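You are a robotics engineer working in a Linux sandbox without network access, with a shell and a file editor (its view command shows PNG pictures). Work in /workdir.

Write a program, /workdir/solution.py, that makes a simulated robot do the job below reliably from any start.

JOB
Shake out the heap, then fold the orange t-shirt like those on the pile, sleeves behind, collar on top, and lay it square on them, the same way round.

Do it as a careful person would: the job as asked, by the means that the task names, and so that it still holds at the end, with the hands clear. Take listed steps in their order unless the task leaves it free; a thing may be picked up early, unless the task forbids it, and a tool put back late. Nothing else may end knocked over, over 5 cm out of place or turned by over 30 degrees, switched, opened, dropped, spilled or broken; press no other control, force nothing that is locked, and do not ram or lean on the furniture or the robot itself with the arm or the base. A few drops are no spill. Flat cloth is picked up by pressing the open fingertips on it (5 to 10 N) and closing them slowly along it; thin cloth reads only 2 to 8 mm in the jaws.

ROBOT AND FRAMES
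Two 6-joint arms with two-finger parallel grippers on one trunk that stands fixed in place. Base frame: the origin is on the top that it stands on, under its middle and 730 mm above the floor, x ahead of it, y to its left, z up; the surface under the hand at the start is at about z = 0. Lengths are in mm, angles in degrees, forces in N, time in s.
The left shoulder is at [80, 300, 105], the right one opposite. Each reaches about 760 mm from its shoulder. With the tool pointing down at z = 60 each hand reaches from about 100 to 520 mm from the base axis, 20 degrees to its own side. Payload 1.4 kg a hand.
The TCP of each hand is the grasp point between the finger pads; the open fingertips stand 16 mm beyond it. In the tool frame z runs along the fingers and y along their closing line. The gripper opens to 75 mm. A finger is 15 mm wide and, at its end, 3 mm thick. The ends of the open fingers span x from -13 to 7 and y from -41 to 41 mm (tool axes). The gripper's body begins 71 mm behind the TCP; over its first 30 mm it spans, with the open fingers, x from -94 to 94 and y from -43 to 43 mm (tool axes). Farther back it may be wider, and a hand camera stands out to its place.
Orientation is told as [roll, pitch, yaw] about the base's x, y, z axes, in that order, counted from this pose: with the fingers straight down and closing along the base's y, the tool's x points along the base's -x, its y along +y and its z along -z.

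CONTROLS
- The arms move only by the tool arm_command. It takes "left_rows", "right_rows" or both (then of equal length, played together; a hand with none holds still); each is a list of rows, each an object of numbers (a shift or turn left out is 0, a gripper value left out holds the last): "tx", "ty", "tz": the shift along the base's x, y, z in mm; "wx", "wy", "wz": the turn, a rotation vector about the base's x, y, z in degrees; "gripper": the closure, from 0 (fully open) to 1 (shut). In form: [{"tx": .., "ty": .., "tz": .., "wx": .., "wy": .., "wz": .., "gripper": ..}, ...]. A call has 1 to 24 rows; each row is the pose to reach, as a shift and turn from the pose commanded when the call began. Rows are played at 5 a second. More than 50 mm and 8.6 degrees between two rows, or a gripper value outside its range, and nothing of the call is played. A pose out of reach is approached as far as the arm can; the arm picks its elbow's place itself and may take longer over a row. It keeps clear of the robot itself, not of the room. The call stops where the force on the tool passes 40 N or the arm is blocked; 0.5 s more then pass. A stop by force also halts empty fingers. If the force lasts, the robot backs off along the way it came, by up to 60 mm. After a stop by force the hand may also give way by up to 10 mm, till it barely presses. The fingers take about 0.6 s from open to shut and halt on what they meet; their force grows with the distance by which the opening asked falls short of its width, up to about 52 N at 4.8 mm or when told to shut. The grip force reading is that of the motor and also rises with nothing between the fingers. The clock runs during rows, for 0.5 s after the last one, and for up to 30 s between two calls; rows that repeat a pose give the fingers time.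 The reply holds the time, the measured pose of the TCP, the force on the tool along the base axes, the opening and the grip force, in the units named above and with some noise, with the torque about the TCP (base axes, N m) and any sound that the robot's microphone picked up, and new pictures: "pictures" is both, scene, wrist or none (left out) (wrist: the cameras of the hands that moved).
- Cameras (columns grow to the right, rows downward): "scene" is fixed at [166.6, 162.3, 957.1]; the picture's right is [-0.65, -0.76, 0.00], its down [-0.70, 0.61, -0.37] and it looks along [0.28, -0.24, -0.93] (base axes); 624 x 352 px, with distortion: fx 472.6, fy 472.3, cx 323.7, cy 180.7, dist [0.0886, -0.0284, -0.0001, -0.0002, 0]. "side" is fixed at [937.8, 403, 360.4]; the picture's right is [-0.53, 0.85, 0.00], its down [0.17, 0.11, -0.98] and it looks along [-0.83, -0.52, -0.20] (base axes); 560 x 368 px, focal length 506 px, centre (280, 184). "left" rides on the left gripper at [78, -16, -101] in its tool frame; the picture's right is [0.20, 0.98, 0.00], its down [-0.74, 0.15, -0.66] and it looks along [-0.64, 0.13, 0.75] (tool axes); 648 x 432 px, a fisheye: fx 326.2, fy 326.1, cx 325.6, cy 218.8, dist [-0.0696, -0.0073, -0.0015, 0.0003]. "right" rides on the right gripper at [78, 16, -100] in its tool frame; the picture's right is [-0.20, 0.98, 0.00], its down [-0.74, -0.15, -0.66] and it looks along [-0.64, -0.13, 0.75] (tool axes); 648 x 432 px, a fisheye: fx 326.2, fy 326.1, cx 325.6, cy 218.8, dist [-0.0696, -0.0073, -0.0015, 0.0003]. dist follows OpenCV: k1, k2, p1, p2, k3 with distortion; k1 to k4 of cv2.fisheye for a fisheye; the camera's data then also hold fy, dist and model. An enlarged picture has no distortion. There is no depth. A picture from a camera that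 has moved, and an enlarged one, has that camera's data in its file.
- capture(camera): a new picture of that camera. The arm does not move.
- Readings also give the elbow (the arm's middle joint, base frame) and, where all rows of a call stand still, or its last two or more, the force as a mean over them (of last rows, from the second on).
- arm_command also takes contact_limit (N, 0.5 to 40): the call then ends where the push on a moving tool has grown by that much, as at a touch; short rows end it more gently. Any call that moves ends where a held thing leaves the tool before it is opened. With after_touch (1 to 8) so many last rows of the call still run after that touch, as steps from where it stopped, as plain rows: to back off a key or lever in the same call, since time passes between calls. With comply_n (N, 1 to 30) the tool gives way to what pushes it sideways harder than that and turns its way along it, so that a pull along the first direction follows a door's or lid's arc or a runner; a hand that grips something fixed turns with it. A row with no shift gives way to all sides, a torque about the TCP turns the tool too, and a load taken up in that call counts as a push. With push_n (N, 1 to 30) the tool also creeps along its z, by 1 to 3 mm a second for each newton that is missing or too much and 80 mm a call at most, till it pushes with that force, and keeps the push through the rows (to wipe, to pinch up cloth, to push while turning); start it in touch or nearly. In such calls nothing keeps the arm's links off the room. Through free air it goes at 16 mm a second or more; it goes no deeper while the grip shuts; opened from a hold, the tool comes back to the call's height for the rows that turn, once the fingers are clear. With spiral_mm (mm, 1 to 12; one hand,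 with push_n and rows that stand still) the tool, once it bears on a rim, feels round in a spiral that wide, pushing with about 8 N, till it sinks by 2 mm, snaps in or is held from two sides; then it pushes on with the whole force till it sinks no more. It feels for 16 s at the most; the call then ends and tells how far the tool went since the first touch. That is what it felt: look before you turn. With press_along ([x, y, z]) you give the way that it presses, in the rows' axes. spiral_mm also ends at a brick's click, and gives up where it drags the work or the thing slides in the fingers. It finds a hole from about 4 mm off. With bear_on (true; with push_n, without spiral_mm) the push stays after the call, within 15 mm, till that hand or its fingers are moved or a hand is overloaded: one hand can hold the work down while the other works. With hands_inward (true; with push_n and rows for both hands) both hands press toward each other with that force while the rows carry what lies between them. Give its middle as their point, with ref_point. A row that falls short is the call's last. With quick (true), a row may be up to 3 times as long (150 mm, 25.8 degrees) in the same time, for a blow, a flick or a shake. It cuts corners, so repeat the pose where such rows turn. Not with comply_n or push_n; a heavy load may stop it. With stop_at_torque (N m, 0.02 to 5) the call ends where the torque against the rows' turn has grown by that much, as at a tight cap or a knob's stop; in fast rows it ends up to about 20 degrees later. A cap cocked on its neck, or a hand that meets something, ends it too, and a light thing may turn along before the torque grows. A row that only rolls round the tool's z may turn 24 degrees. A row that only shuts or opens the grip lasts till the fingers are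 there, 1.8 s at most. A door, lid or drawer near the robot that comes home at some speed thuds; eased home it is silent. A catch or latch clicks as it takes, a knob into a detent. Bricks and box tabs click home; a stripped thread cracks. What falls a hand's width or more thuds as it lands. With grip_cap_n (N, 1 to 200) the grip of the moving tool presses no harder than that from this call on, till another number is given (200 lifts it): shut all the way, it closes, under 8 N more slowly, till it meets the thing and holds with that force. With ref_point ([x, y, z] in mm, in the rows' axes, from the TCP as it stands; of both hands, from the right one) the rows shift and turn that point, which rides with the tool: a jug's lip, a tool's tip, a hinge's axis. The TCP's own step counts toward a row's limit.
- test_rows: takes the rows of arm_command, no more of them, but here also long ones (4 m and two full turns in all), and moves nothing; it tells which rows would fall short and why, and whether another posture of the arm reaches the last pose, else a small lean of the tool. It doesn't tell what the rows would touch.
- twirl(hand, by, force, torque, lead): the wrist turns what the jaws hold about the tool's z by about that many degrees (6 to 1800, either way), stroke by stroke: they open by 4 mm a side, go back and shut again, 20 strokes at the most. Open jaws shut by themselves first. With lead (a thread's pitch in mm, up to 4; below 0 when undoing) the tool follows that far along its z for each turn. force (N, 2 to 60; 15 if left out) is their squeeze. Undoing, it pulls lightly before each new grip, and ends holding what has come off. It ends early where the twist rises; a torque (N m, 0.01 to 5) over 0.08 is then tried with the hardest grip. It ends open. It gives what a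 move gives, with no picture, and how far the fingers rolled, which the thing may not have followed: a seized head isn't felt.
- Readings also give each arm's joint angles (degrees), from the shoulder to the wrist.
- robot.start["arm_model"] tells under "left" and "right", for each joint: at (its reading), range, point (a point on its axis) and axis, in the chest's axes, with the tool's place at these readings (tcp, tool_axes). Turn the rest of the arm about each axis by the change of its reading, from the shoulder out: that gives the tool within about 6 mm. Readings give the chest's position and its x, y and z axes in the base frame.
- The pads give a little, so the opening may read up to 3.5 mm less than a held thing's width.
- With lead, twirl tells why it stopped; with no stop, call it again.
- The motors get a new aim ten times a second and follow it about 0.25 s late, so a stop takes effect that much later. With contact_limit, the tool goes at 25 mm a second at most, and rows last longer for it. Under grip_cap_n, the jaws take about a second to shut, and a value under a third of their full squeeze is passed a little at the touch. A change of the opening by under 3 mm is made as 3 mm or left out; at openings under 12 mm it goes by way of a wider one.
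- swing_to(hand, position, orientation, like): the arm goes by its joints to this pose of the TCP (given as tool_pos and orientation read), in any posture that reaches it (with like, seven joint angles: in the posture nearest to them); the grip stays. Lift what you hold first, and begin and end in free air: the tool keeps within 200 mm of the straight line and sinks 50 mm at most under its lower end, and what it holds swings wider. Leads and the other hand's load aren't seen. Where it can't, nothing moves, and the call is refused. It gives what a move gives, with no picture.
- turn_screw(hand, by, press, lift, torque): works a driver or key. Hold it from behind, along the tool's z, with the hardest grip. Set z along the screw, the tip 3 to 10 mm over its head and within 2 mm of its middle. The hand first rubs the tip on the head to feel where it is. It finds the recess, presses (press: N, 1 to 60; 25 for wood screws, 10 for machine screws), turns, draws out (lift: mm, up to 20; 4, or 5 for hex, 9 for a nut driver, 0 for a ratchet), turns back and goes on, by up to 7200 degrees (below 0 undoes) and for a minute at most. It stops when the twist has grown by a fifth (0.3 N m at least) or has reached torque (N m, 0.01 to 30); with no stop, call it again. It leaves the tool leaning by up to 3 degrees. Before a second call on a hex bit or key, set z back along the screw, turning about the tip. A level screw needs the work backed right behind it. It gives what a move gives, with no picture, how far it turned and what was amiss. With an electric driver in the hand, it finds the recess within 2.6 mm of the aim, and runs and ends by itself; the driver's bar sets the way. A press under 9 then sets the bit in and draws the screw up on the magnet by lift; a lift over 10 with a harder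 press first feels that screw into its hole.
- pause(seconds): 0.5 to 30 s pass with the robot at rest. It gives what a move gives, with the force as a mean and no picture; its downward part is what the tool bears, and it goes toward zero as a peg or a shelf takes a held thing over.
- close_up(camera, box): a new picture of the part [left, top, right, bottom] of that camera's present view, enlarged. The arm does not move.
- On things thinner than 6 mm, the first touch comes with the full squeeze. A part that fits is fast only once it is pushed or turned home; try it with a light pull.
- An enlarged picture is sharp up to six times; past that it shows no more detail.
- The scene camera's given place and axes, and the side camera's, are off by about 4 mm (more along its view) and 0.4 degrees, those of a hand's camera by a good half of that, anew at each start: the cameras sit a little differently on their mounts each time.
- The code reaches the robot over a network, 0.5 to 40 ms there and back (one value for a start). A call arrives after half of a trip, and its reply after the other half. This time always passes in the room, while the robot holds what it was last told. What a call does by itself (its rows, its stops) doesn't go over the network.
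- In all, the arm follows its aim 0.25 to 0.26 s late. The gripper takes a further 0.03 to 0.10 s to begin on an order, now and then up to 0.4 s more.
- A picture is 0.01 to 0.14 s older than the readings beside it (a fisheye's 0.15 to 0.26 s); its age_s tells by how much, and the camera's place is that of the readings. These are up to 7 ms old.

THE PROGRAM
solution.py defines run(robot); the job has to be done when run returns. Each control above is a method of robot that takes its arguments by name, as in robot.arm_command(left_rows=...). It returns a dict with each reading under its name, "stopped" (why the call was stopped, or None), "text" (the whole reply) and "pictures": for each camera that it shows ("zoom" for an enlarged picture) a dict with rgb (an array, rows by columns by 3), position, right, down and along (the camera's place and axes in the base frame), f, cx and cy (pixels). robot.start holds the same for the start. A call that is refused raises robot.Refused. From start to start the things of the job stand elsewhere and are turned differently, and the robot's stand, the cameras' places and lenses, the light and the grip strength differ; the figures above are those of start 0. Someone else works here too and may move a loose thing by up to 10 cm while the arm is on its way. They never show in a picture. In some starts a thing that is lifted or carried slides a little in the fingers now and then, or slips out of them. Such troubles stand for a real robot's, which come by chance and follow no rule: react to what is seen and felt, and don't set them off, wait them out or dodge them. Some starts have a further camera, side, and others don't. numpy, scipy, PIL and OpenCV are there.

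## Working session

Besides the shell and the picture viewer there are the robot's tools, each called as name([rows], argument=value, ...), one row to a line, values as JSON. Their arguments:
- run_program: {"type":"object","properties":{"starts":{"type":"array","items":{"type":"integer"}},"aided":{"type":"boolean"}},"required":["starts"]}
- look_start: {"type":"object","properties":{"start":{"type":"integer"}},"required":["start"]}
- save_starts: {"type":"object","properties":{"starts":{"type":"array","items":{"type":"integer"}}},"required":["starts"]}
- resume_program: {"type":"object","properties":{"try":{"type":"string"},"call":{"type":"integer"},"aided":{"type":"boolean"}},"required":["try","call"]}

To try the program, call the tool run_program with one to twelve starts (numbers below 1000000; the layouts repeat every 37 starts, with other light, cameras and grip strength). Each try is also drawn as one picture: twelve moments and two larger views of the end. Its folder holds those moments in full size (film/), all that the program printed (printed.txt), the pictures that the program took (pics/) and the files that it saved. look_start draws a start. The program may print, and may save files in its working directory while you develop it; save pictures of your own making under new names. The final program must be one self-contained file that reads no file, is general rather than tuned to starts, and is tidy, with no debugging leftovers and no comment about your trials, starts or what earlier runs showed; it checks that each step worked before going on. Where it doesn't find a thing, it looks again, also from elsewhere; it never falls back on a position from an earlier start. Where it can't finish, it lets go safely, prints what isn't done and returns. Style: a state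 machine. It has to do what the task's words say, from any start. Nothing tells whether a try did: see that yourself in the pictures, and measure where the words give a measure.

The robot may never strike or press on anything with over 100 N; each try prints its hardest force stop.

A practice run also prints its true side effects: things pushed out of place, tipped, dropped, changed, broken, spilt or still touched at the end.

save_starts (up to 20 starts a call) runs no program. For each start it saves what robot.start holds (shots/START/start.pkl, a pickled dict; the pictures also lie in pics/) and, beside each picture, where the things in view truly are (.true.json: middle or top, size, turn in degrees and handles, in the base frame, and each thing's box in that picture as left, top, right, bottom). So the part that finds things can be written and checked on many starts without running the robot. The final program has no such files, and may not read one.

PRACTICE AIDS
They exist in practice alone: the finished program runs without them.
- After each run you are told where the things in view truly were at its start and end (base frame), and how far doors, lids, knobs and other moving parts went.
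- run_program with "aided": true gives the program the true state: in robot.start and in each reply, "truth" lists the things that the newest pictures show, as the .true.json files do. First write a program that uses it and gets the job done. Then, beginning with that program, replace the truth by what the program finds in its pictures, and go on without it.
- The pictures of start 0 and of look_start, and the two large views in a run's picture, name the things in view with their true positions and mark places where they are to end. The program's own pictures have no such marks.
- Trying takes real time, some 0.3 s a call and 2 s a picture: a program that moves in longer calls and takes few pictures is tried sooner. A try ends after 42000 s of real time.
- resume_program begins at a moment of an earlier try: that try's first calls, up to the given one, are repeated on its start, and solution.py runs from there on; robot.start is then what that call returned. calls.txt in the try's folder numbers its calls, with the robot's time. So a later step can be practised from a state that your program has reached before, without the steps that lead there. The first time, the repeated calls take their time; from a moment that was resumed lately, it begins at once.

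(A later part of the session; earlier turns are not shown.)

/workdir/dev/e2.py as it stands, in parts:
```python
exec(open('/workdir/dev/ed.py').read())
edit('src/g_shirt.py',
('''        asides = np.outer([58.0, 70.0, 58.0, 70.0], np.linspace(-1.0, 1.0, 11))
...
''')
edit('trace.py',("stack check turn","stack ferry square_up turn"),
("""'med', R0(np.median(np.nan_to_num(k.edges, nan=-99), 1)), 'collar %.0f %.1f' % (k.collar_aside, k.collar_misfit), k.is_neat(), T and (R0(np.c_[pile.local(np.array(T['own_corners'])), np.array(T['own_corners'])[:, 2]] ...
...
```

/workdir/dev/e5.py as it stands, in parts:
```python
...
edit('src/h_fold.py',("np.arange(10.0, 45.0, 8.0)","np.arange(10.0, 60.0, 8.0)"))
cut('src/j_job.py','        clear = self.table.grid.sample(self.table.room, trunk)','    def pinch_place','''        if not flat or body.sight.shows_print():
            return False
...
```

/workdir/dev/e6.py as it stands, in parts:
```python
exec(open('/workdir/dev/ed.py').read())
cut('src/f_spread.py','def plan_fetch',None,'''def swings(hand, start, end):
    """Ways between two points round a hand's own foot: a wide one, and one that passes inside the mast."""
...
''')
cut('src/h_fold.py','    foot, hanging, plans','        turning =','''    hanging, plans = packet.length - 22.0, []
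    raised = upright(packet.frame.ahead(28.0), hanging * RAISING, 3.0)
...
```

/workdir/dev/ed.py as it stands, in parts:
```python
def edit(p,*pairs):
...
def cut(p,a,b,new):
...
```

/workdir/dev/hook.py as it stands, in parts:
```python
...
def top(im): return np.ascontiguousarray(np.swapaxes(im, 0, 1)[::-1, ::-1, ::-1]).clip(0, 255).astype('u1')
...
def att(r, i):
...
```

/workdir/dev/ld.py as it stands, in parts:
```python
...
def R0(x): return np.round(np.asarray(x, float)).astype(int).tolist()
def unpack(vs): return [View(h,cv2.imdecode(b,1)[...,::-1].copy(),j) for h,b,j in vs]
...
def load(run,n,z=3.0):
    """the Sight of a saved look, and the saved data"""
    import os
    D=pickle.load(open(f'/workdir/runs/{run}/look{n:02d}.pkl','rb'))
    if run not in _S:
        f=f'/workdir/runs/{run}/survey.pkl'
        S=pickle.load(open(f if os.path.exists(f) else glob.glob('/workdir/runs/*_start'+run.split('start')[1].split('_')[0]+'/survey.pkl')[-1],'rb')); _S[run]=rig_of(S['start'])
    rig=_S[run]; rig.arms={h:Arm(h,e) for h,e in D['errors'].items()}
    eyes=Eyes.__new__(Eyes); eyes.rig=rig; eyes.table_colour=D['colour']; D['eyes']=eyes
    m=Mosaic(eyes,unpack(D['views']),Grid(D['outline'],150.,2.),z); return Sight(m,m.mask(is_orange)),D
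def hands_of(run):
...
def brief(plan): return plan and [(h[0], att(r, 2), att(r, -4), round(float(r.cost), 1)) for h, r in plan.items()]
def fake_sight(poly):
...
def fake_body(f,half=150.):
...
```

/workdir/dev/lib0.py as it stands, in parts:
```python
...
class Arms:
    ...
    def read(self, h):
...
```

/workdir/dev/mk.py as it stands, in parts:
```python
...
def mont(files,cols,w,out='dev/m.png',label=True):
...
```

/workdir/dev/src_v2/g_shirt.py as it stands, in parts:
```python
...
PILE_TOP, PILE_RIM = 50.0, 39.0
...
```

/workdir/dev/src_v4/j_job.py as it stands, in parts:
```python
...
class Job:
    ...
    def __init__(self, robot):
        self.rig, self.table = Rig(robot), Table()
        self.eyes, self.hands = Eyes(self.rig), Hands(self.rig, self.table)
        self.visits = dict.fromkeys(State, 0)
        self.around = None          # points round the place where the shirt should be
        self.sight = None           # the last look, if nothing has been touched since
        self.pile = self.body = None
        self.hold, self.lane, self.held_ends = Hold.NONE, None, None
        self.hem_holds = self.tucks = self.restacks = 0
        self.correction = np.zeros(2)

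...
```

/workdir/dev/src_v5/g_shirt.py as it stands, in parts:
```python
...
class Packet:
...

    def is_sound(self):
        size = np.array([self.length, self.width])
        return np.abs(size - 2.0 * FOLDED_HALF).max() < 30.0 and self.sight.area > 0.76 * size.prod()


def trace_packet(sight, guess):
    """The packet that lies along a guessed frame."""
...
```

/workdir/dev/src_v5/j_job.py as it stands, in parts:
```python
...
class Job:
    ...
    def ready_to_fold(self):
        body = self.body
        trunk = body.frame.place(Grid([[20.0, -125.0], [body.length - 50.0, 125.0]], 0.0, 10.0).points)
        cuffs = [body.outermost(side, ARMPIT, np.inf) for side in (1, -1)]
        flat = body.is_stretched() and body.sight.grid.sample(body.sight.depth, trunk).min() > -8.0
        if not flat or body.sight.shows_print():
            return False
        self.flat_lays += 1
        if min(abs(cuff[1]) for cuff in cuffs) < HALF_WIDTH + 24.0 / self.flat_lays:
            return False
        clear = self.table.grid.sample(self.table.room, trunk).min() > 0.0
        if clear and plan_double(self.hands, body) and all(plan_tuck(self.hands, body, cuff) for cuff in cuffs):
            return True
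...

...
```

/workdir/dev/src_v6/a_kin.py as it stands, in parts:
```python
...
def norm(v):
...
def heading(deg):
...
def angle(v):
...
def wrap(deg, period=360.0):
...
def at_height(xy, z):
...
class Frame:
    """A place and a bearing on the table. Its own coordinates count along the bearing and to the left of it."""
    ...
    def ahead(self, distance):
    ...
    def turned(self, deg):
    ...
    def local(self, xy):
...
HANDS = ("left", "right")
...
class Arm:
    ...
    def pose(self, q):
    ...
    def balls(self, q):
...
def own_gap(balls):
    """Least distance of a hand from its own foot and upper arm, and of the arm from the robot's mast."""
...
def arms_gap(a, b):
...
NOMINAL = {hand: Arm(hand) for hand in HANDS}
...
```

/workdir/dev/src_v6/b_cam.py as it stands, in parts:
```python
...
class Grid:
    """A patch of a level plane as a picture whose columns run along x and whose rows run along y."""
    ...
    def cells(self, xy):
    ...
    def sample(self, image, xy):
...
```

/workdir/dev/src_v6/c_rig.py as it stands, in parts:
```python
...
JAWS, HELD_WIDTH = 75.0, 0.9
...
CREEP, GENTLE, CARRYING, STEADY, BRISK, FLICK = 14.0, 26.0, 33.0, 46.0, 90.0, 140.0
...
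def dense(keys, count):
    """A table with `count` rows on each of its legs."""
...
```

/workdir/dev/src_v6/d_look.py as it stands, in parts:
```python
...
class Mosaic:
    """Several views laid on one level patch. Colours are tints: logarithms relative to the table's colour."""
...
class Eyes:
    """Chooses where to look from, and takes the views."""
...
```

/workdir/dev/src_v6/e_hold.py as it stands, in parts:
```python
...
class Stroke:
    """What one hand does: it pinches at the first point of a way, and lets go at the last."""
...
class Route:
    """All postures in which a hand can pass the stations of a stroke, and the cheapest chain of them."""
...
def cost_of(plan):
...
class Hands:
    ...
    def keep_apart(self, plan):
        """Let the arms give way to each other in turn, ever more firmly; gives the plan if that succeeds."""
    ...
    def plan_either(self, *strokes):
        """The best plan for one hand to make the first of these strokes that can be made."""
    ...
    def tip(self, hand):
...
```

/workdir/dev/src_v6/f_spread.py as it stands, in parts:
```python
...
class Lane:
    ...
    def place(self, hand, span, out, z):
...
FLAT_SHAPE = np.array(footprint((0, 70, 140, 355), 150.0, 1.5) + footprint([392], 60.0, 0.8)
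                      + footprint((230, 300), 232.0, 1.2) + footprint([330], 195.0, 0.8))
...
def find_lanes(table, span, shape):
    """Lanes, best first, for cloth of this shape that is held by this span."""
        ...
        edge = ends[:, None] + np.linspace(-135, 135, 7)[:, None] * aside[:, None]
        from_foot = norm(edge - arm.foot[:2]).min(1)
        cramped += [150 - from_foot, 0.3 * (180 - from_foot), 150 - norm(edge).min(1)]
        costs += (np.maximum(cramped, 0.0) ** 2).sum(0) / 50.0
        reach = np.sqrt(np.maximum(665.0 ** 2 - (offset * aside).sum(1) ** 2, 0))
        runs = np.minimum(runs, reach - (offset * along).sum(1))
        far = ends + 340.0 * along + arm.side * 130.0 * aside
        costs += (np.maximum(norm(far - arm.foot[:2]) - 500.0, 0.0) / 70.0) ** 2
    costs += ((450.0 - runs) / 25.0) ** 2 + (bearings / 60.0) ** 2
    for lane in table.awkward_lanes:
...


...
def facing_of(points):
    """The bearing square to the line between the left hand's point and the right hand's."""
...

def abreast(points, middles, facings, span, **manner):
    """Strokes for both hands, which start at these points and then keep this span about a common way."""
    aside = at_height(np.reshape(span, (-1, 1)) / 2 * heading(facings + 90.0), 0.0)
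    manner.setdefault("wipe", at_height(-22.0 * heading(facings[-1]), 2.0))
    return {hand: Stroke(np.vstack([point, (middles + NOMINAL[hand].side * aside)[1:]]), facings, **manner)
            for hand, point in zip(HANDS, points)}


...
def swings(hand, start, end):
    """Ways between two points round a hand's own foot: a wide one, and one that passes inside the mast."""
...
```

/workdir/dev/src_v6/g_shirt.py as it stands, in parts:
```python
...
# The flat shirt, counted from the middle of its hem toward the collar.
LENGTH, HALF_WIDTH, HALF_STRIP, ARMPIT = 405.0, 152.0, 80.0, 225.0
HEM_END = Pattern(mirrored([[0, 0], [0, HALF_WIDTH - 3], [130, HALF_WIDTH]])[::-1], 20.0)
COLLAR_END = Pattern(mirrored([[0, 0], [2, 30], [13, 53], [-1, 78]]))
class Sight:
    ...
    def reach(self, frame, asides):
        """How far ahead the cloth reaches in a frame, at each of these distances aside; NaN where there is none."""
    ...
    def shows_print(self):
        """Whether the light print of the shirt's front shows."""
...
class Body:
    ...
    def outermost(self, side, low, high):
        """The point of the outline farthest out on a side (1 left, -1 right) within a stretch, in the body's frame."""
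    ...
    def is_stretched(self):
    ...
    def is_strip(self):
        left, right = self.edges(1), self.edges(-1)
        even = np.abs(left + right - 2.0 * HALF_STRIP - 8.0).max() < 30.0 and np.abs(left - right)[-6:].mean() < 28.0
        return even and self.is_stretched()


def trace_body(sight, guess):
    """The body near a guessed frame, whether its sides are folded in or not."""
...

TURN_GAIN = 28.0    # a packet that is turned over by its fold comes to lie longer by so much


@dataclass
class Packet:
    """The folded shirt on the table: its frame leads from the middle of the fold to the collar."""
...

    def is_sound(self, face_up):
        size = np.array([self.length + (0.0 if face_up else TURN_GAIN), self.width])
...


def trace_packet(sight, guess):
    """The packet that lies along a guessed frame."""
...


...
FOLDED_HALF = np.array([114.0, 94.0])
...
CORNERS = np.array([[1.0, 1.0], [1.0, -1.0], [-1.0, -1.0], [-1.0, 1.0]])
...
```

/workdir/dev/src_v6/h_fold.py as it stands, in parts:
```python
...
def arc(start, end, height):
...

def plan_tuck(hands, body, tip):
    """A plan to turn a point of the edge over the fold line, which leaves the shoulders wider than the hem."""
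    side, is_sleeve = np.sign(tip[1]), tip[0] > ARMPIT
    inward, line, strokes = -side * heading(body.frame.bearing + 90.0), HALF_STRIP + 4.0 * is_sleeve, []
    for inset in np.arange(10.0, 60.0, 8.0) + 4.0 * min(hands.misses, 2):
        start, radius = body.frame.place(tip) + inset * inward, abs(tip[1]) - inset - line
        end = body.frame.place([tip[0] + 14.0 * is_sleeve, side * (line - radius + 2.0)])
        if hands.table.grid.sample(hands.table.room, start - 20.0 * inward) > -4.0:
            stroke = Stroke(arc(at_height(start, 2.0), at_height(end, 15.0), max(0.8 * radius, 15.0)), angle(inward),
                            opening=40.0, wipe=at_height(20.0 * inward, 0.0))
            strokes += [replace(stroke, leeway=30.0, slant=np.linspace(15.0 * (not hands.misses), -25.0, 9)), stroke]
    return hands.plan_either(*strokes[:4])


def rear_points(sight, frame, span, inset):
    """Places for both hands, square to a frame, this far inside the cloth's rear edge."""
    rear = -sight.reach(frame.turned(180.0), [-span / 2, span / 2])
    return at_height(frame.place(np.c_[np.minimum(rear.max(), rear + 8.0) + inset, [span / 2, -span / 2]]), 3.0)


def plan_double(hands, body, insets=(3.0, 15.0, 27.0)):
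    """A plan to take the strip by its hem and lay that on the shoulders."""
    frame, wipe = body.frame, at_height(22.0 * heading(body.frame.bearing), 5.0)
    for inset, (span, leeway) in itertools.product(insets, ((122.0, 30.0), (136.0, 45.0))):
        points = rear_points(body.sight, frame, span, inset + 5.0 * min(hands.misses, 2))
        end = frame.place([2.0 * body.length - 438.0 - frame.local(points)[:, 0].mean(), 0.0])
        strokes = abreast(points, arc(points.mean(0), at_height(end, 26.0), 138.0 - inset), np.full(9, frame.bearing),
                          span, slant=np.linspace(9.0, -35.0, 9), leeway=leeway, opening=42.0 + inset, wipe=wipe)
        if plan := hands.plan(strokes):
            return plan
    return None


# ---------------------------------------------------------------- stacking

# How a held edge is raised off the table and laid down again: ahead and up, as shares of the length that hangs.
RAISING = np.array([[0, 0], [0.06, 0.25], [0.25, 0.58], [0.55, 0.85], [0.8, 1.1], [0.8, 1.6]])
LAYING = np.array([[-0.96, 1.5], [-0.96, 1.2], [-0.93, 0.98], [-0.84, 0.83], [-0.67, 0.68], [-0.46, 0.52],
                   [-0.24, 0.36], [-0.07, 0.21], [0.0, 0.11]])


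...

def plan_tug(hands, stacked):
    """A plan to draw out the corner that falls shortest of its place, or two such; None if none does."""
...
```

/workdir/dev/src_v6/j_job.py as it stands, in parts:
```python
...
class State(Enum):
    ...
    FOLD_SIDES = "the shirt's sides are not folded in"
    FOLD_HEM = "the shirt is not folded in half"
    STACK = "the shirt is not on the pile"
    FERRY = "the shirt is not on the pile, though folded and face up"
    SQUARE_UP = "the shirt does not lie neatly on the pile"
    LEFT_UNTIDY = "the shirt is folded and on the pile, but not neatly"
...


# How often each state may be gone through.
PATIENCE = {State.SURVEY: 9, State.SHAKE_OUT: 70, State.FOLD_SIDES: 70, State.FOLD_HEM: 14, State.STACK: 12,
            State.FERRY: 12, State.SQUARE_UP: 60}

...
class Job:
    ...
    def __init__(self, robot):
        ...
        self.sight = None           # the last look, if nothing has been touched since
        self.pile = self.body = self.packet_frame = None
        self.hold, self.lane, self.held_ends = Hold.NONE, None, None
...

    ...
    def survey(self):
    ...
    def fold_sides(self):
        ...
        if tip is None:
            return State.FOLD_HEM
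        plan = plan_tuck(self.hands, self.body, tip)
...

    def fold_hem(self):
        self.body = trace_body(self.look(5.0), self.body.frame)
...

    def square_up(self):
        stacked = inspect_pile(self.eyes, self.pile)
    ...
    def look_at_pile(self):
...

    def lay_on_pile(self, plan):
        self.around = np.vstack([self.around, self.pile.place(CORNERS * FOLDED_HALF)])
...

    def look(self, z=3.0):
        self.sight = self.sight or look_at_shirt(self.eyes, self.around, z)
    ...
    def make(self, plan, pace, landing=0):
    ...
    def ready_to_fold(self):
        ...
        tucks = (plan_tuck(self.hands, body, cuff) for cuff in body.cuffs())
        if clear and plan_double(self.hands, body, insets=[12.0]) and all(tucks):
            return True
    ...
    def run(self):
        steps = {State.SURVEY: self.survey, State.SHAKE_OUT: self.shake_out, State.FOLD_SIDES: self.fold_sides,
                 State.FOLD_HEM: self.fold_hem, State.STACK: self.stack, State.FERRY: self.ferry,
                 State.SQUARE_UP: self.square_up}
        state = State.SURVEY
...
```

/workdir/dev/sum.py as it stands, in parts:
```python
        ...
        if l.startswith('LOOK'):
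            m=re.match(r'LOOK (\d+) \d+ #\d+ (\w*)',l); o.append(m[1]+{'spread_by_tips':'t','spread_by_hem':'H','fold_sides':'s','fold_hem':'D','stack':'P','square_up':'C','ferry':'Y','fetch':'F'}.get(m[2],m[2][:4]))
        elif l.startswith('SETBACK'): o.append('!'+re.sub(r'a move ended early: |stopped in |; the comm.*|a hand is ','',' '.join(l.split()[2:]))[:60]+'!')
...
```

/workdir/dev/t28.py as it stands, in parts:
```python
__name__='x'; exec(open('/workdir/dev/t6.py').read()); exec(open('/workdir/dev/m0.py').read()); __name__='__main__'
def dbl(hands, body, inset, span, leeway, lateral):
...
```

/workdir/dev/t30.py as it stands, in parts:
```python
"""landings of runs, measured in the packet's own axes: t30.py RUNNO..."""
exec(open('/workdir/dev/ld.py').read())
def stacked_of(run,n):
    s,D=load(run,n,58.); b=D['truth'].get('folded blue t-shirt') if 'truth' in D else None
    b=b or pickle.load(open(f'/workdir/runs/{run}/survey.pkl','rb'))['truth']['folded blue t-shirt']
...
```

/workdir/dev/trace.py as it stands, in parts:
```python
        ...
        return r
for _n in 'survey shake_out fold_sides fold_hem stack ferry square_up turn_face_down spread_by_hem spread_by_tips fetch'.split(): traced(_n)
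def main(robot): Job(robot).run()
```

View /workdir/dev/m.png

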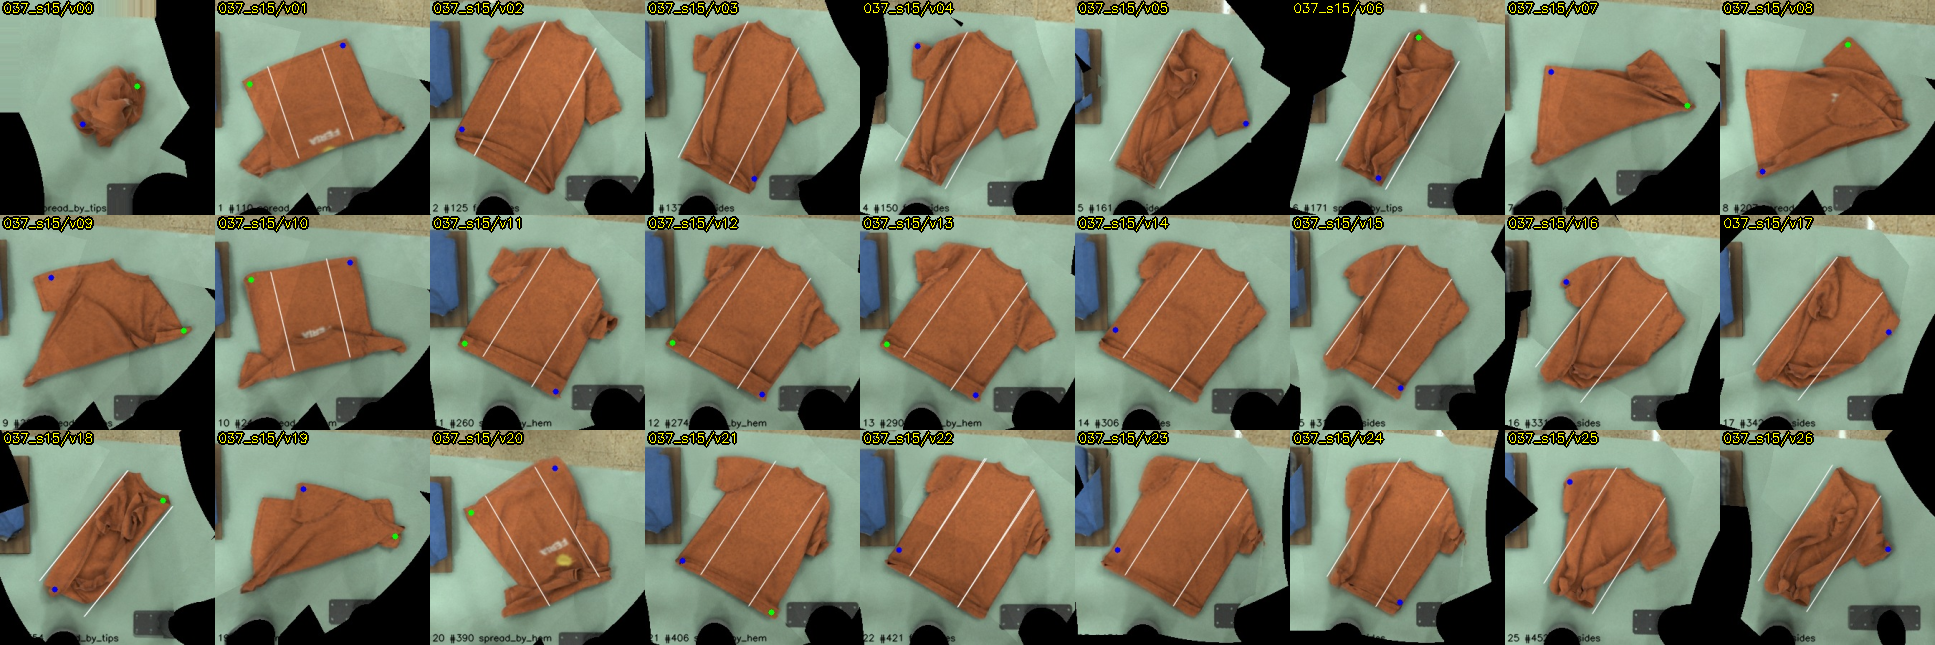

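```bash
cd /workdir && cat dev/ed.py && python3 - <<'E'
exec(open('dev/ed.py').read())
cut('src/h_fold.py','def plan_tuck','def plan_tug','''def plan_tuck(hands, body, tip):
    """A plan to turn a point of the edge over the fold line. The strip tapers, as its ends widen when they hang."""
    side, beyond = np.sign(tip[1]), tip[0] - WAIST
    inward, line, strokes = -side * heading(body.frame.bearing + 90.0), HALF_WAIST - TAPER * abs(beyond), []
    for inset in np.arange(10.0, 60.0, 8.0) + 4.0 * min(hands.misses, 2):
        start, radius = body.frame.place(tip) + inset * inward, abs(tip[1]) - inset - line
        end = body.frame.place([tip[0] - 2.0 * TAPER * radius * np.sign(beyond), side * (line - radius + 2.0)])
        if hands.table.grid.sample(hands.table.room, start - 20.0 * inward) > -4.0:
            stroke = Stroke(arc(at_height(start, 2.0), at_height(end, 15.0), max(0.8 * radius, 15.0)), angle(inward),
                            opening=40.0, wipe=at_height(20.0 * inward, 0.0))
            strokes += [replace(stroke, leeway=30.0, slant=np.linspace(15.0 * (not hands.misses), -25.0, 9)), stroke]
    return hands.plan_either(*strokes[:4])


def plan_double(hands, body):
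    """A plan to take the strip by its shoulders and lay them on the hem, which turns it face up."""
    frame, wipe = body.frame, at_height(-30.0 * heading(body.frame.bearing), 3.0)
    for span, inset in ((132.0, 14.0), (146.0, 20.0), (146.0, 40.0)):
        asides = np.array([span, -span]) / 2
        along = body.sight.reach(frame, 0.9 * asides).min() - inset - 5.0 * min(hands.misses, 2)
        points = at_height(frame.place(np.c_[[along] * 2, asides]), 3.0)
        end = at_height(frame.place([2.0 * body.length - LENGTH - along + 24.0, 0.0]), 26.0)
        if plan := hands.plan(abreast(points, arc(points.mean(0), end, 160.0 - inset), np.full(9, frame.bearing), span,
                                      toe_in=130.0, leeway=45.0, opening=46.0, wipe=wipe)):
            return plan
    return None


# ---------------------------------------------------------------- stacking

HOLD_BACK, HANGING = 22.0, 186.0    # how far behind its fold the packet is held, and how much then hangs down
# How the held fold is raised off the table and laid down again: ahead and up.
RAISING = HANGING * np.array([[0, 0], [0.06, 0.25], [0.25, 0.58], [0.55, 0.85], [0.8, 1.1], [0.8, 1.6]])
LAYING = HANGING * np.array([[-0.96, 1.6], [-0.96, 1.2], [-0.93, 0.98], [-0.84, 0.83], [-0.67, 0.68], [-0.46, 0.52],
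                             [-0.24, 0.36], [-0.07, 0.21], [0.0, 0.11]])


def upright(frame, profile, floor):
    """A way in the upright plane along a frame."""
    return at_height(frame.place(profile * [1.0, 0.0]), floor + profile[:, 1])


def plan_carry(hands, packet, pile):
    """A plan for both hands to take the packet by the ends of its fold and lay it on the pile."""
    sides = [packet.frame.ahead(HOLD_BACK).turned(deg) for deg in (-90.0, 90.0)]
    inset = 12.0 + 4.0 * min(hands.misses, 2)
    points = at_height([side.place([packet.sight.reach(side, [0.0])[0] - inset, 0.0]) for side in sides], 3.0)
    raised = upright(Frame(points.mean(0)[:2], packet.frame.bearing), RAISING, 3.0)
    for leeway, run in itertools.product((15.0, 45.0), HANGING - np.array([0.0, 35.0, 60.0])):
        laid = upright(pile.ahead(104.0 - HOLD_BACK), np.maximum(LAYING, -run), PILE_TOP)
        way = np.vstack([raised, np.linspace(raised[-1], laid[0], 4)[1:-1], laid])
        facings = np.interp(np.arange(len(way)), [5, 8], [facing_of(points), pile.bearing])
        strokes = abreast(points, way, facings, norm(points[0] - points[1]), toe_in=90.0, slant=10.0, leeway=leeway,
                          opening=50.0)
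        for stroke in strokes.values():
            stroke.wipe = at_height(-24.0 * heading(stroke.across[-1]), 0.0)
        if plan := hands.plan(strokes):
            return plan
    return None


def plan_ferry(hands, packet, pile):
    """A plan for one hand to take the packet behind its fold and swing it round its own foot to the pile."""
    hand, plans = min(HANDS, key=lambda h: norm(pile.origin - NOMINAL[h].foot[:2])), []
    raised, laid = upright(packet.frame.ahead(28.0), RAISING, 3.0), upright(pile.ahead(84.0), LAYING, PILE_TOP)
    laid[-1, 2] = PILE_TOP + 8.0
    for swing, rounds in itertools.product(swings(hand, raised[-1], laid[0]), (0.0, 360.0)):
        way = np.vstack([raised, swing, laid])
        turning = (pile.bearing + 180.0 - packet.frame.bearing) % 360.0 - rounds
        across = packet.frame.bearing + 90.0 + np.interp(np.arange(len(way)), [5, 13], [0.0, turning])
        plans.append(hands.plan({hand: Stroke(way, across, 5.0, opening=JAWS, press=9.0, smooths=True)}))
    return min(filter(None, plans), key=cost_of, default=None)


''')
edit('src/f_spread.py',('''def abreast(points, middles, facings, span, **manner):
    """Strokes for both hands, which start at these points and then keep this span about a common way."""''','''def abreast(points, middles, facings, span, toe_in=0.0, **manner):
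    """Strokes for both hands, which start at these points and then keep this span about a common way.

    The lines in which the hands close are turned toward each other by toe_in.
    """'''),
('''    return {hand: Stroke(np.vstack([point, (middles + NOMINAL[hand].side * aside)[1:]]), facings, **manner)
            for hand, point in zip(HANDS, points)}''','''    return {hand: Stroke(np.vstack([point, (middles + side * aside)[1:]]), facings - side * toe_in, **manner)
            for hand, side, point in zip(HANDS, (1, -1), points)}'''))
edit('src/g_shirt.py',('''LENGTH, HALF_WIDTH, HALF_STRIP, ARMPIT = 405.0, 152.0, 80.0, 225.0
''','''LENGTH, HALF_WIDTH, WAIST, ARMPIT = 405.0, 152.0, 190.0, 225.0
# The strip that is left when the sides are folded in: half its width at the ends and at the waist.
HALF_STRIP, HALF_WAIST, TAPER = 80.0, 91.0, 0.075
'''),
('''        even = np.abs(left + right - 2.0 * HALF_STRIP - 8.0).max() < 30.0 and np.abs(left - right)[-6:].mean() < 28.0
        return even and self.is_stretched()''','''        even = (left + right).max() < 206.0 and (left + right)[5:9].mean() > 148.0
        return even and np.abs(left - right)[-6:].mean() < 28.0 and self.is_stretched()'''),
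('''TURN_GAIN = 28.0    # a packet that is turned over by its fold comes to lie longer by so much


''',''))
cut('src/g_shirt.py','    def is_sound(self, face_up)','def trace_packet','''    def is_sound(self):
        square = self.sight.area > 0.78 * self.length * self.width
        return square and 170.0 < self.length < 250.0 and 158.0 < self.width < 215.0 and self.sight.shows_print()


''')
edit('src/j_job.py',('''    FOLD_HEM = "the''','''    FOLD_IN_HALF = "the'''),
('''    FERRY = "the shirt is not on the pile, though folded and face up"
''',''),
('''State.FOLD_HEM: 14, State.STACK: 12,
            State.FERRY: 12, State.SQUARE_UP: 60}''','''State.FOLD_IN_HALF: 14, State.STACK: 12,
            State.SQUARE_UP: 60}'''),
('self.pile = self.body = self.packet_frame = None','self.pile = self.body = None'),
('return State.FOLD_HEM','return State.FOLD_IN_HALF'),
('''State.FOLD_HEM: self.fold_hem, State.STACK: self.stack, State.FERRY: self.ferry,
                 State.SQUARE_UP''','''State.FOLD_IN_HALF: self.fold_in_half, State.STACK: self.stack, State.SQUARE_UP'''))
cut('src/j_job.py','    def fold_hem','    def square_up','''    def fold_in_half(self):
        self.body = trace_body(self.look(5.0), self.body.frame)
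        plan = self.body.is_strip() and plan_double(self.hands, self.body)
        if not plan:
            return State.SHAKE_OUT
        self.make(plan, CARRYING)
        self.around = self.body.frame.ahead(WAIST / 2).place(CORNERS * FOLDED_HALF)
        return State.STACK

    def stack(self):
        packet = trace_packet(self.look(10.0), self.body.frame.ahead(WAIST).turned(180.0))
        if not packet.is_sound():
            return State.SHAKE_OUT
        self.look_at_pile()
        plan = plan_carry(self.hands, packet, self.pile) or plan_ferry(self.hands, packet, self.pile)
        if not plan:
            self.table.awkward_lanes.append(self.lane)
            return State.SHAKE_OUT
        self.around = np.vstack([self.around, self.pile.place(CORNERS * FOLDED_HALF)])
        self.make(plan, CARRYING, len(LAYING) - 1)
        self.rounds, self.tugs = self.rounds + 1, 0
        return State.SQUARE_UP

''')
cut('src/j_job.py','    def lay_on_pile','    def look(self','')
edit('src/j_job.py',('plan_double(self.hands, body, insets=[12.0])','plan_double(self.hands, body)'))
E
cat > dev/t6.py <<'E'
exec(open('/workdir/dev/ld.py').read())
def survey_of(s): return sorted(glob.glob(f'/workdir/runs/0[1-9]*_start{s}/survey.pkl'))[-1].split('/')[-2]
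def pile_of(run): b=pickle.load(open(f'/workdir/runs/{run}/survey.pkl','rb'))['truth']['folded blue t-shirt']; return Frame(np.array(b['centre'][:2]),wrap(b['yaw']-88.7))
def fake_packet(f): g=f.ahead(195).turned(180); return Packet(fake_sight(g.place([[0,93],[0,-93],[210,-86],[210,86]])),g,210.,186.)
b=lambda p: p and ' '.join(f'{h}{a[:2]}{e}{c:.0f}'.replace(' ','') for h,a,e,c in sorted(brief(p)))
def setup(s):
    r=survey_of(s); H=hands_of(r); l=next(find_lanes(H.table,283.,FLAT_SHAPE)); return H,pile_of(r),l,Frame(l.end-35*heading(l.bearing),l.bearing)
def one(s):
    H,pile,l,f=setup(s); B=fake_body(f); c=lambda p:p and int(cost_of(p)); P=fake_packet(f)
    d=plan_double(H,fake_body(f,84.)); st=plan_carry(H,P,pile) or plan_ferry(H,P,pile)
    print(s,R0(l.end),int(l.bearing),int(l.run),[c(plan_tuck(H,B,B.outermost(s,*k))) for s in(1,-1) for k in((42,50),(225,999))],d and R0(f.local(d['left'].stroke.way[0])),c(d),'|',b(st),st and int(pile.local(list(st.values())[0].stroke.way[-9])[0]),'in',int(H.table.grid.sample(H.table.inland,B.sight.outline).min()),'cl',int(H.table.grid.sample(H.table.clearance,B.sight.outline).min()),flush=True)
def each(one):
    import multiprocessing as mp
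    with mp.Pool(2) as p: p.map(one,[int(a) for a in sys.argv[1:]] or range(37),1)
if __name__=='__main__': each(one)
E
time python3 dev/t6.py | sort -n
```

```text
def edit(p,*pairs):
    p='/workdir/dev/'+p; s=open(p).read()
    for a,b in pairs:
        assert a in s,(p,a); s=s.replace(a,b)
    open(p,'w').write(s)
def cut(p,a,b,new):
    p='/workdir/dev/'+p; s=open(p).read(); i=s.index(a); j=s.index(b,i) if b else len(s); open(p,'w').write(s[:i]+new+s[j:])
0 [230, -300] 18 450 [0, 4, 0, 2] [396, 66] 8 | l(0,-10)(0,-10,0)3 r(0,0)(0,-40,15)6 -96 in 33 cl 40
1 [220, -290] 18 450 [1, 3, 0, 1] [396, 66] 8 | l(15,0)(15,-10,0)3 r(0,0)(0,-30,15)5 -96 in 15 cl 29
2 [210, -260] 12 450 [1, 3, 0, 1] [397, 66] 8 | l(0,0)(0,-10,0)2 r(15,0)(15,-40,0)6 -96 in 15 cl 22
3 [240, -300] 24 450 [0, 1, 0, 2] [397, 66] 9 | l(0,-10)(0,-20,15)5 r(-15,0)(-15,-10,15)4 -96 in 69 cl 44
4 [200, 250] -18 450 [1, 1, 2, 1] [398, 66] 9 | None None in 21 cl -5
5 [240, -280] 24 450 [0, 2, 0, 2] [397, 66] 9 | l(0,0)(0,-10,0)2 r(-15,0)(-15,-40,30)8 -96 in 33 cl 26
6 [230, -270] 24 450 [0, 4, 0, 2] [397, 66] 6 | r(0,0)(15,0,0)6 -94 in 117 cl 22
7 [190, -240] 6 450 [1, 3, 2, 0] [382, 73] 9 | None None in -27 cl 21
8 [210, -270] 12 450 [2, 3, 1, 1] [397, 66] 9 | l(0,-10)(0,-10,0)2 r(-15,0)(-15,-20,15)4 -96 in 3 cl 22
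9 [160, -10] -24 439 [2, 4, 3, 1] [397, 66] 7 | l(0,0)(0,-10,0)2 r(-15,0)(-15,20,-15)3 -96 in 39 cl 35
10 [260, -370] 24 445 [1, 3, 0, 3] None None | l(-45,-30)(-30,-20,0)8 r(-15,0)(-15,-20,30)6 -96 in 27 cl 27
11 [190, -260] 6 437 [2, 3, 2, 0] [382, 73] 10 | None None in -9 cl 27
12 [210, -230] 12 450 [0, 4, 0, 1] [397, 66] 8 | l(0,0)(0,0,0)2 r(0,0)(0,-40,15)6 -96 in 21 cl 44
13 [230, -270] 24 450 [1, 1, 1, 1] [397, 66] 5 | l(-15,0)(-15,-20,15)4 r(0,0)(0,-20,15)4 -96 in 75 cl 48
14 [230, -300] 18 450 [0, 4, 0, 2] [382, 73] 6 | l(0,-20)(0,-10,0)3 r(0,0)(0,-40,0)6 -96 in 15 cl 40
15 [150, -30] -30 414 [3, 6, 8, 1] [395, 66] 7 | l(0,0)(0,-10,0)2 r(0,0)(0,-20,15)3 -96 in 57 cl 13
16 [190, -230] 12 450 [1, 3, 2, 0] [397, 66] 15 | None None in -3 cl 21
17 [210, -200] 18 450 [0, 4, 0, 0] [396, 66] 9 | r(0,0)(15,0,0)4 -94 in 140 cl 39
18 [180, -200] 12 450 [1, 4, 2, 1] [384, 73] 11 | l(0,-40)(0,0,0)7 -94 in -22 cl 15
19 [220, -220] 18 450 [0, 2, 0, 1] [396, 66] 7 | l(0,0)(0,-20,0)3 r(-15,0)(-15,-20,30)5 -96 in 63 cl 39
20 [200, -250] 12 450 [2, 3, 1, 1] [397, 66] 9 | l(0,0)(0,-10,0)2 r(0,0)(0,-20,15)4 -96 in 3 cl 21
21 [240, -290] 24 450 [0, 3, 0, 2] [397, 66] 8 | l(15,0)(15,-10,0)3 r(-15,0)(-15,-20,30)6 -96 in 63 cl 39
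22 [210, -320] 12 424 [1, 3, 1, 1] None None | l(-15,-20)(-15,-20,0)5 r(0,0)(0,-10,0)3 -96 in -3 cl -26
23 [200, -280] 12 450 [2, 3, 0, 1] [397, 66] 9 | l(0,-10)(0,-10,0)2 r(0,0)(0,-20,15)4 -96 in -3 cl 23
24 [220, -240] 18 450 [0, 4, 0, 1] [396, 66] 5 | l(0,0)(0,-10,0)2 r(0,0)(0,-40,30)8 -96 in 41 cl 39
25 [200, 220] -30 450 [0, 4, 1, 1] [395, 66] 4 | l(0,0)(15,-10,0)6 -94 in 18 cl 42
26 [200, -260] 18 450 [2, 3, 1, 0] [396, 66] 10 | l(0,0)(0,-10,0)2 r(-15,0)(-15,-20,15)4 -96 in -3 cl 33
27 [220, -250] 24 450 [0, 1, 0, 1] [397, 66] 4 | l(0,0)(0,-10,0)3 r(-15,0)(-15,-10,15)4 -96 in 27 cl 44
28 [200, -250] 18 450 [2, 2, 1, 0] [396, 66] 8 | l(15,0)(15,-10,0)3 r(-15,0)(-15,0,15)4 -96 in 15 cl 39
29 [210, -200] 18 450 [0, 2, 0, 0] [396, 66] 7 | l(0,0)(0,-20,0)3 r(-15,0)(-15,-20,30)5 -96 in 75 cl 48
30 [200, 190] -30 450 [0, 5, 0, 2] [395, 66] 4 | l(0,0)(0,-10,0)4 -94 in 22 cl 40
31 [220, -240] 24 450 [1, 2, 0, 1] [397, 66] 5 | l(0,0)(0,-10,0)2 r(-15,0)(-15,-20,30)6 -96 in 39 cl 18
32 [150, 20] 24 442 [4, 1, 3, 4] [397, 66] 7 | l(0,0)(0,0,0)4 -94 in 22 cl 16
33 [240, -310] 24 450 [0, 3, 0, 2] [397, 66] 7 | l(0,0)(0,-30,0)5 r(0,0)(0,-30,15)5 -96 in 90 cl 33
34 [230, -290] 30 450 [1, 1, 1, 2] [398, 66] 7 | l(15,0)(15,-20,-15)4 r(0,0)(0,-20,15)4 -96 in 15 cl 9
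35 [190, -250] 12 450 [2, 3, 2, 0] [397, 66] 18 | l(15,0)(15,0,0)2 r(-15,0)(-15,-20,15)4 -96 in -15 cl 35
36 [240, -280] 24 450 [0, 3, 0, 2] [397, 66] 8 | l(0,0)(0,-20,0)3 r(-15,0)(-15,-20,30)6 -96 in 45 cl 39
real	1m40.814s
user	3m12.731s
sys	0m2.586s
```

```bash
cd /workdir && cat > dev/t31.py <<'E'
__name__='x'; exec(open('/workdir/dev/t6.py').read()); __name__='__main__'
def why(H,strokes):
    R={h:Route(H,h,s) for h,s in strokes.items()}
    print({h:(round(float(r.cost),1),np.nonzero(np.isinf(r.costs).all(1))[0].tolist()) for h,r in R.items()})
    if np.isinf(cost_of(R)): return
    ok=H.keep_apart(R)
    for h,r in R.items():
        p=dense(r.postures,2); pl=r.arm.pose(p)[0]
        print('  ',h,[att(r,i) for i in range(0,len(r.postures),2)][:8],'dev',int(norm(pl-dense(pl[::2],2)).max()),'own',int(own_gap(r.arm.balls(p)).min()))
    if len(R)==2: print('   gaps',R0(arms_gap(*[r.arm.balls(dense(r.postures,2)) for r in R.values()]))[:26])
def spy(H,n=1):
    old=H.plan; c=[0]
    def plan(strokes):
        if len(list(strokes.values())[0].way)>1 and c[0]<n: c[0]+=1; why(H,strokes)
        return old(strokes)
    H.plan=plan
if __name__=='__main__':
  for s in map(int,sys.argv[1:]):
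    H,pile,l,f=setup(s); print(s); spy(H,4 if s==4 else 1)
    (plan_ferry if s==4 else plan_carry)(H,fake_packet(f),pile)
E
python3 dev/t31.py 7 11 16 18 4
```

```text
7
{'left': (2.5, []), 'right': (inf, [7])}
11
{'left': (2.1, []), 'right': (inf, [7])}
16
{'left': (2.8, []), 'right': (inf, [7])}
18
{'left': (2.3, []), 'right': (inf, [7])}
4
{'left': (inf, [7])}
{'left': (inf, [7])}
{'left': (inf, [7])}
{'left': (inf, [7])}
```

```bash
cd /workdir && python3 - <<'E'
exec(open('dev/ed.py').read())
edit('src/h_fold.py',('[0.25, 0.58], [0.55, 0.85], [0.8, 1.1], [0.8, 1.6]]','[0.22, 0.56], [0.42, 0.84], [0.5, 1.1], [0.35, 1.6]]'),('[[-0.96, 1.6]','[[-0.96, 1.45]'))
edit('src/f_spread.py',('''        far = ends + 340.0 * along + arm.side * 130.0 * aside
        costs += (np.maximum(norm(far - arm.foot[:2]) - 500.0, 0.0) / 70.0) ** 2
''','''        shoulder = norm(ends + 360.0 * along + arm.side * 66.0 * aside - arm.foot[:2])
        costs += (np.maximum(shoulder - 560.0, 0.0) / 70.0) ** 2 + (np.maximum(shoulder - 635.0, 0.0) / 8.0) ** 2
'''))
E
cat > dev/t32.py <<'E'
__name__='x'; exec(open('/workdir/dev/t6.py').read()); __name__='__main__'
F=[]
for s in map(int,sys.argv[1:]):
    H,pile,l,f=setup(s); S=pickle.load(open(f'/workdir/runs/{survey_of(s)}/survey.pkl','rb')); e=Eyes.__new__(Eyes); e.rig=H.rig; e.table_colour=S['colour']
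    g=Grid([[-300,-800],[800,800]],0.,3.); im=(np.exp(Mosaic(e,unpack(S['views']),g,0.).tint)*[140,168,146]).clip(0,255).astype('u1')
    for i,l in list(enumerate(find_lanes(H.table,283.,FLAT_SHAPE)))[1::-1]:
        cv2.polylines(im,[g.cells(fake_body(Frame(l.end-35*heading(l.bearing),l.bearing)).sight.outline).astype('i4')],True,(255,255,255) if i==0 else (0,0,0),1)
    print(s,l); F.append(top(im))
mont(F,3,600)
E
python3 dev/t32.py 10 22 7 18 15 4
```

```text
10 Lane(end=array([ 280., -390.]), bearing=np.float64(36.0), run=np.float64(444.25633250988443))
22 Lane(end=array([ 210., -320.]), bearing=np.float64(18.0), run=np.float64(450.0))
7 Lane(end=array([ 190., -250.]), bearing=np.float64(12.0), run=np.float64(450.0))
18 Lane(end=array([ 180., -200.]), bearing=np.float64(12.0), run=np.float64(450.0))
15 Lane(end=array([150., -30.]), bearing=np.float64(-30.0), run=np.float64(414.6037705647907))
4 Lane(end=array([200., 250.]), bearing=np.float64(-18.0), run=np.float64(450.0))
```

View /workdir/dev/m.png

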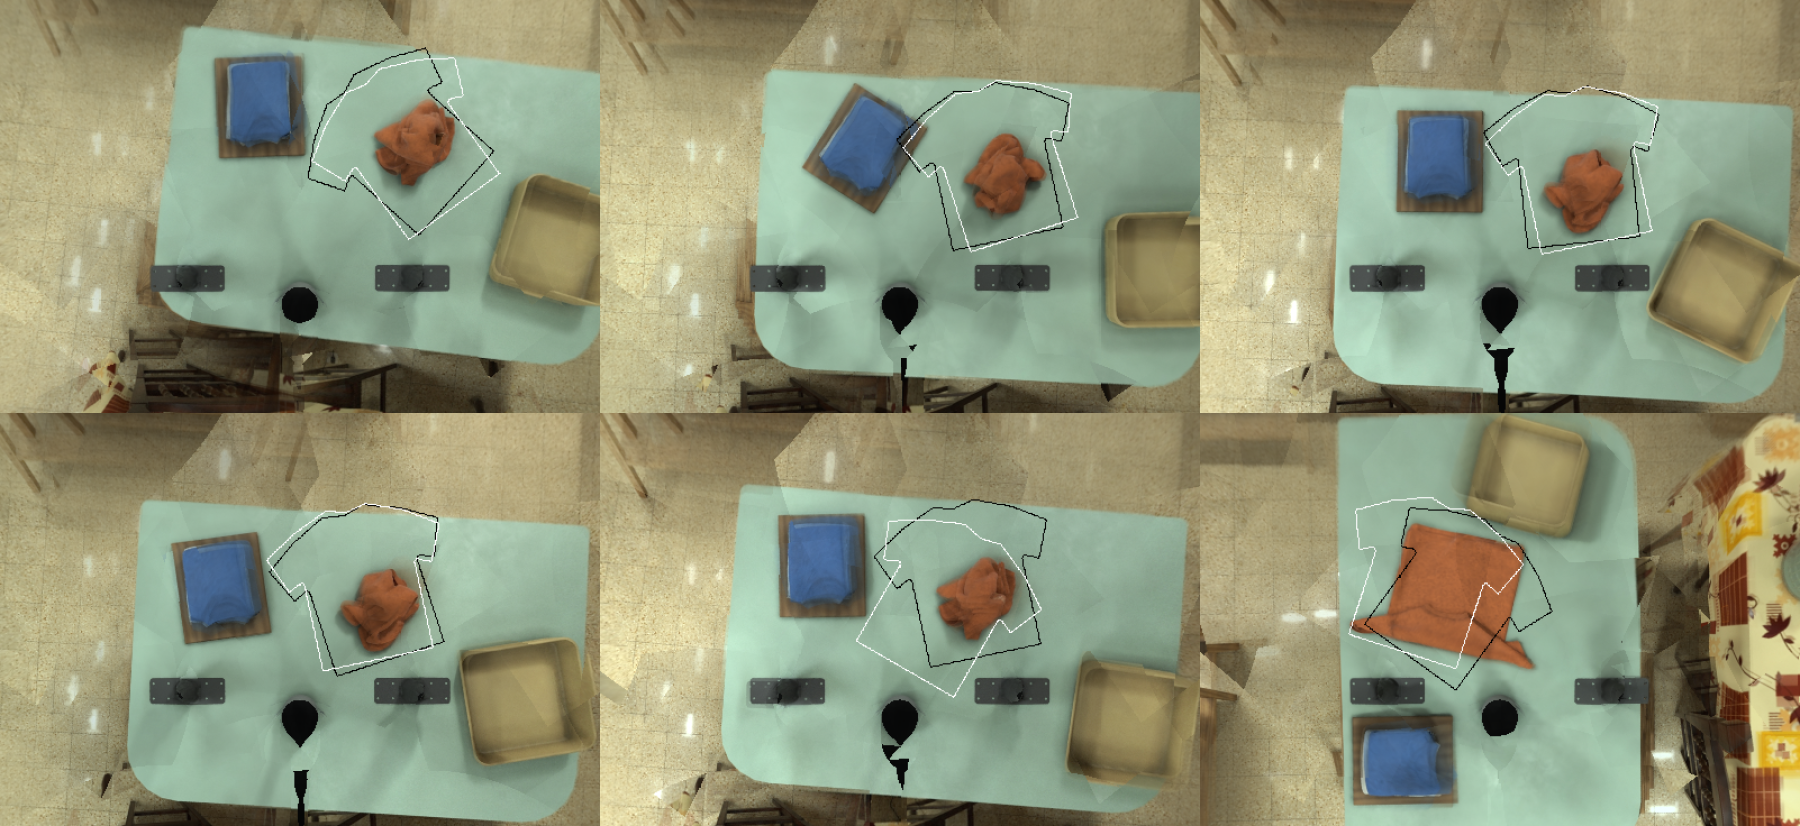

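```bash
cd /workdir && python3 - <<'E'
exec(open('dev/ed.py').read())
edit('src/f_spread.py',('''        from_foot = norm(edge - arm.foot[:2]).min(1)
        cramped += [150 - from_foot, 0.3 * (180 - from_foot), 150 - norm(edge).min(1)]
''','''        for distance in (norm(edge - arm.foot[:2]).min(1), norm(edge).min(1)):
            cramped += [150 - distance, 0.3 * (180 - distance)]
'''))
cut('src/h_fold.py','    for span, inset in ((132','    return None','''    for inset, span in itertools.product((14.0, 28.0, 42.0, 56.0, 76.0), (132.0, 148.0)):
        asides = np.array([span, -span]) / 2
        along = body.sight.reach(frame, [60.0, -60.0]).min() - inset - 5.0 * min(hands.misses, 2)
        points = at_height(frame.place(np.c_[[along] * 2, asides]), 3.0)
        end = at_height(frame.place([2.0 * body.length - LENGTH - along + 24.0, 0.0]), 26.0)
        strokes = abreast(points, arc(points.mean(0), end, 160.0 - 0.8 * inset), np.full(9, frame.bearing), span,
                          toe_in=130.0, leeway=45.0, opening=46.0, wipe=wipe)
        if plan := hands.table.grid.sample(hands.table.inland, points).min() > 22.0 and hands.plan(strokes):
            return plan
''')
edit('gl.py',('fold_hem stack ferry','fold_in_half stack')) if 'fold_hem stack' in open('dev/gl.py').read() else edit('trace.py',('fold_hem stack ferry','fold_in_half stack'))
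edit('sum.py',("'fold_hem':'D'","'fold_hem':'D','fold_in_half':'D'"))
E
python3 dev/t6.py 0 1 4 7 9 10 11 14 15 16 18 22 25 32 35| sort -n; cat dev/tfake.py
```

```text
0 [240, -320] 24 450 [0, 4, 0, 2] [397, 66] 10 | l(15,0)(15,-10,0)3 r(0,0)(0,-40,15)6 -96 in 27 cl 35
1 [220, -290] 18 450 [1, 3, 0, 1] [396, 66] 8 | l(0,-10)(0,-10,0)3 r(0,0)(0,-30,15)4 -96 in 15 cl 29
4 [200, 250] -18 450 [1, 1, 2, 1] [396, 66] 9 | l(0,0)(30,20,15)15 -94 in 21 cl -5
7 [190, -250] 12 450 [2, 3, 1, 1] [355, 66] 4 | l(0,0)(0,-10,0)2 r(0,0)(0,-10,15)3 -96 in -22 cl 3
9 [170, -20] -18 448 [3, 4, 2, 1] [396, 66] 8 | l(0,0)(0,-10,0)2 r(-15,0)(-15,10,-15)3 -96 in 27 cl 40
10 [280, -390] 36 444 [4, 1, 0, 4] [397, 66] 13 | l(30,-30)(45,20,0)8 r(-15,0)(-15,-20,30)5 -96 in 3 cl 26
11 [190, -260] 12 450 [2, 3, 2, 1] [369, 66] 7 | l(0,0)(0,-10,0)2 r(0,0)(0,-10,15)3 -96 in -3 cl 9
14 [220, -290] 18 450 [0, 3, 0, 2] [396, 66] 7 | l(0,-10)(0,-10,0)3 r(0,0)(0,-40,0)5 -96 in 27 cl 26
15 [190, -220] 12 450 [1, 3, 1, 1] [369, 66] 6 | l(0,0)(0,-10,0)2 r(0,0)(0,-20,15)3 -96 in -3 cl 21
16 [190, -230] 12 450 [1, 3, 2, 0] [383, 66] 8 | l(0,0)(0,-10,0)2 r(-15,0)(-15,0,15)2 -96 in -3 cl 21
18 [180, -210] 12 450 [1, 3, 2, 1] [355, 66] 6 | l(0,0)(0,0,0)2 r(0,0)(0,-20,15)3 -96 in -26 cl 21
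22 [210, -320] 18 450 [2, 3, 1, 2] [382, 66] 7 | l(15,10)(15,-20,0)4 r(0,0)(0,-10,0)2 -96 in 3 cl -30
25 [220, 240] -36 450 [0, 6, 0, 0] [397, 66] 4 | l(0,0)(0,-10,0)4 -94 in 13 cl 40
32 [170, 20] 18 448 [1, 3, 3, 4] [396, 66] 7 | l(0,0)(0,0,0)4 -94 in 13 cl 3
35 [190, -250] 12 450 [2, 3, 2, 0] [369, 66] 7 | l(0,0)(0,0,0)2 r(0,0)(0,-20,15)3 -96 in -15 cl 35
import sys,os; sys.path.insert(0,'/workdir/dev'); from fake import *
os.chdir('/tmp/w'); exec(compile(open('/workdir/solution.py').read(),'/workdir/solution.py','exec'))
def rect(t): return np.array(t['centre'][:2])+np.array([[1,1],[1,-1],[-1,-1],[-1,1]])*t['size'][:2]/2@turn(2,t['yaw'])[:2,:2].T
s=int(sys.argv[1]); f=Painter(globals(),s,[]); T={t['name']:t for t in f.start['truth']}; o=T['orange t-shirt']; shirt=np.array(o['corners'])[:,:2]
if len(sys.argv)>2:
    H=np.array([[0,150],[245,145],[225,195],[320,235],[375,150],[400,55],[390,0]],float); shirt=np.vstack([H,H[::-1]*[1,-1]])+[190,-200]
    o.update(own_corners=[[130,-100,0],[130,-400,0],[450,-15,0],[450,-485,0]],neck=[520,-250,0],lies_open=1)
f.polys=[([[-150,420],[650,420],[650,-800],[-150,-800]],(140,168,146)),(rect(T['linen board']),(120,95,70)),(rect(T['small wash basket']),(170,150,100)),(shirt,(170,90,55))]
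for k in PATIENCE: PATIENCE[k]=3
run(f); print("".join(l[:200] for l in open("log.txt") if not l.startswith(("  #","LOOK"))))
```

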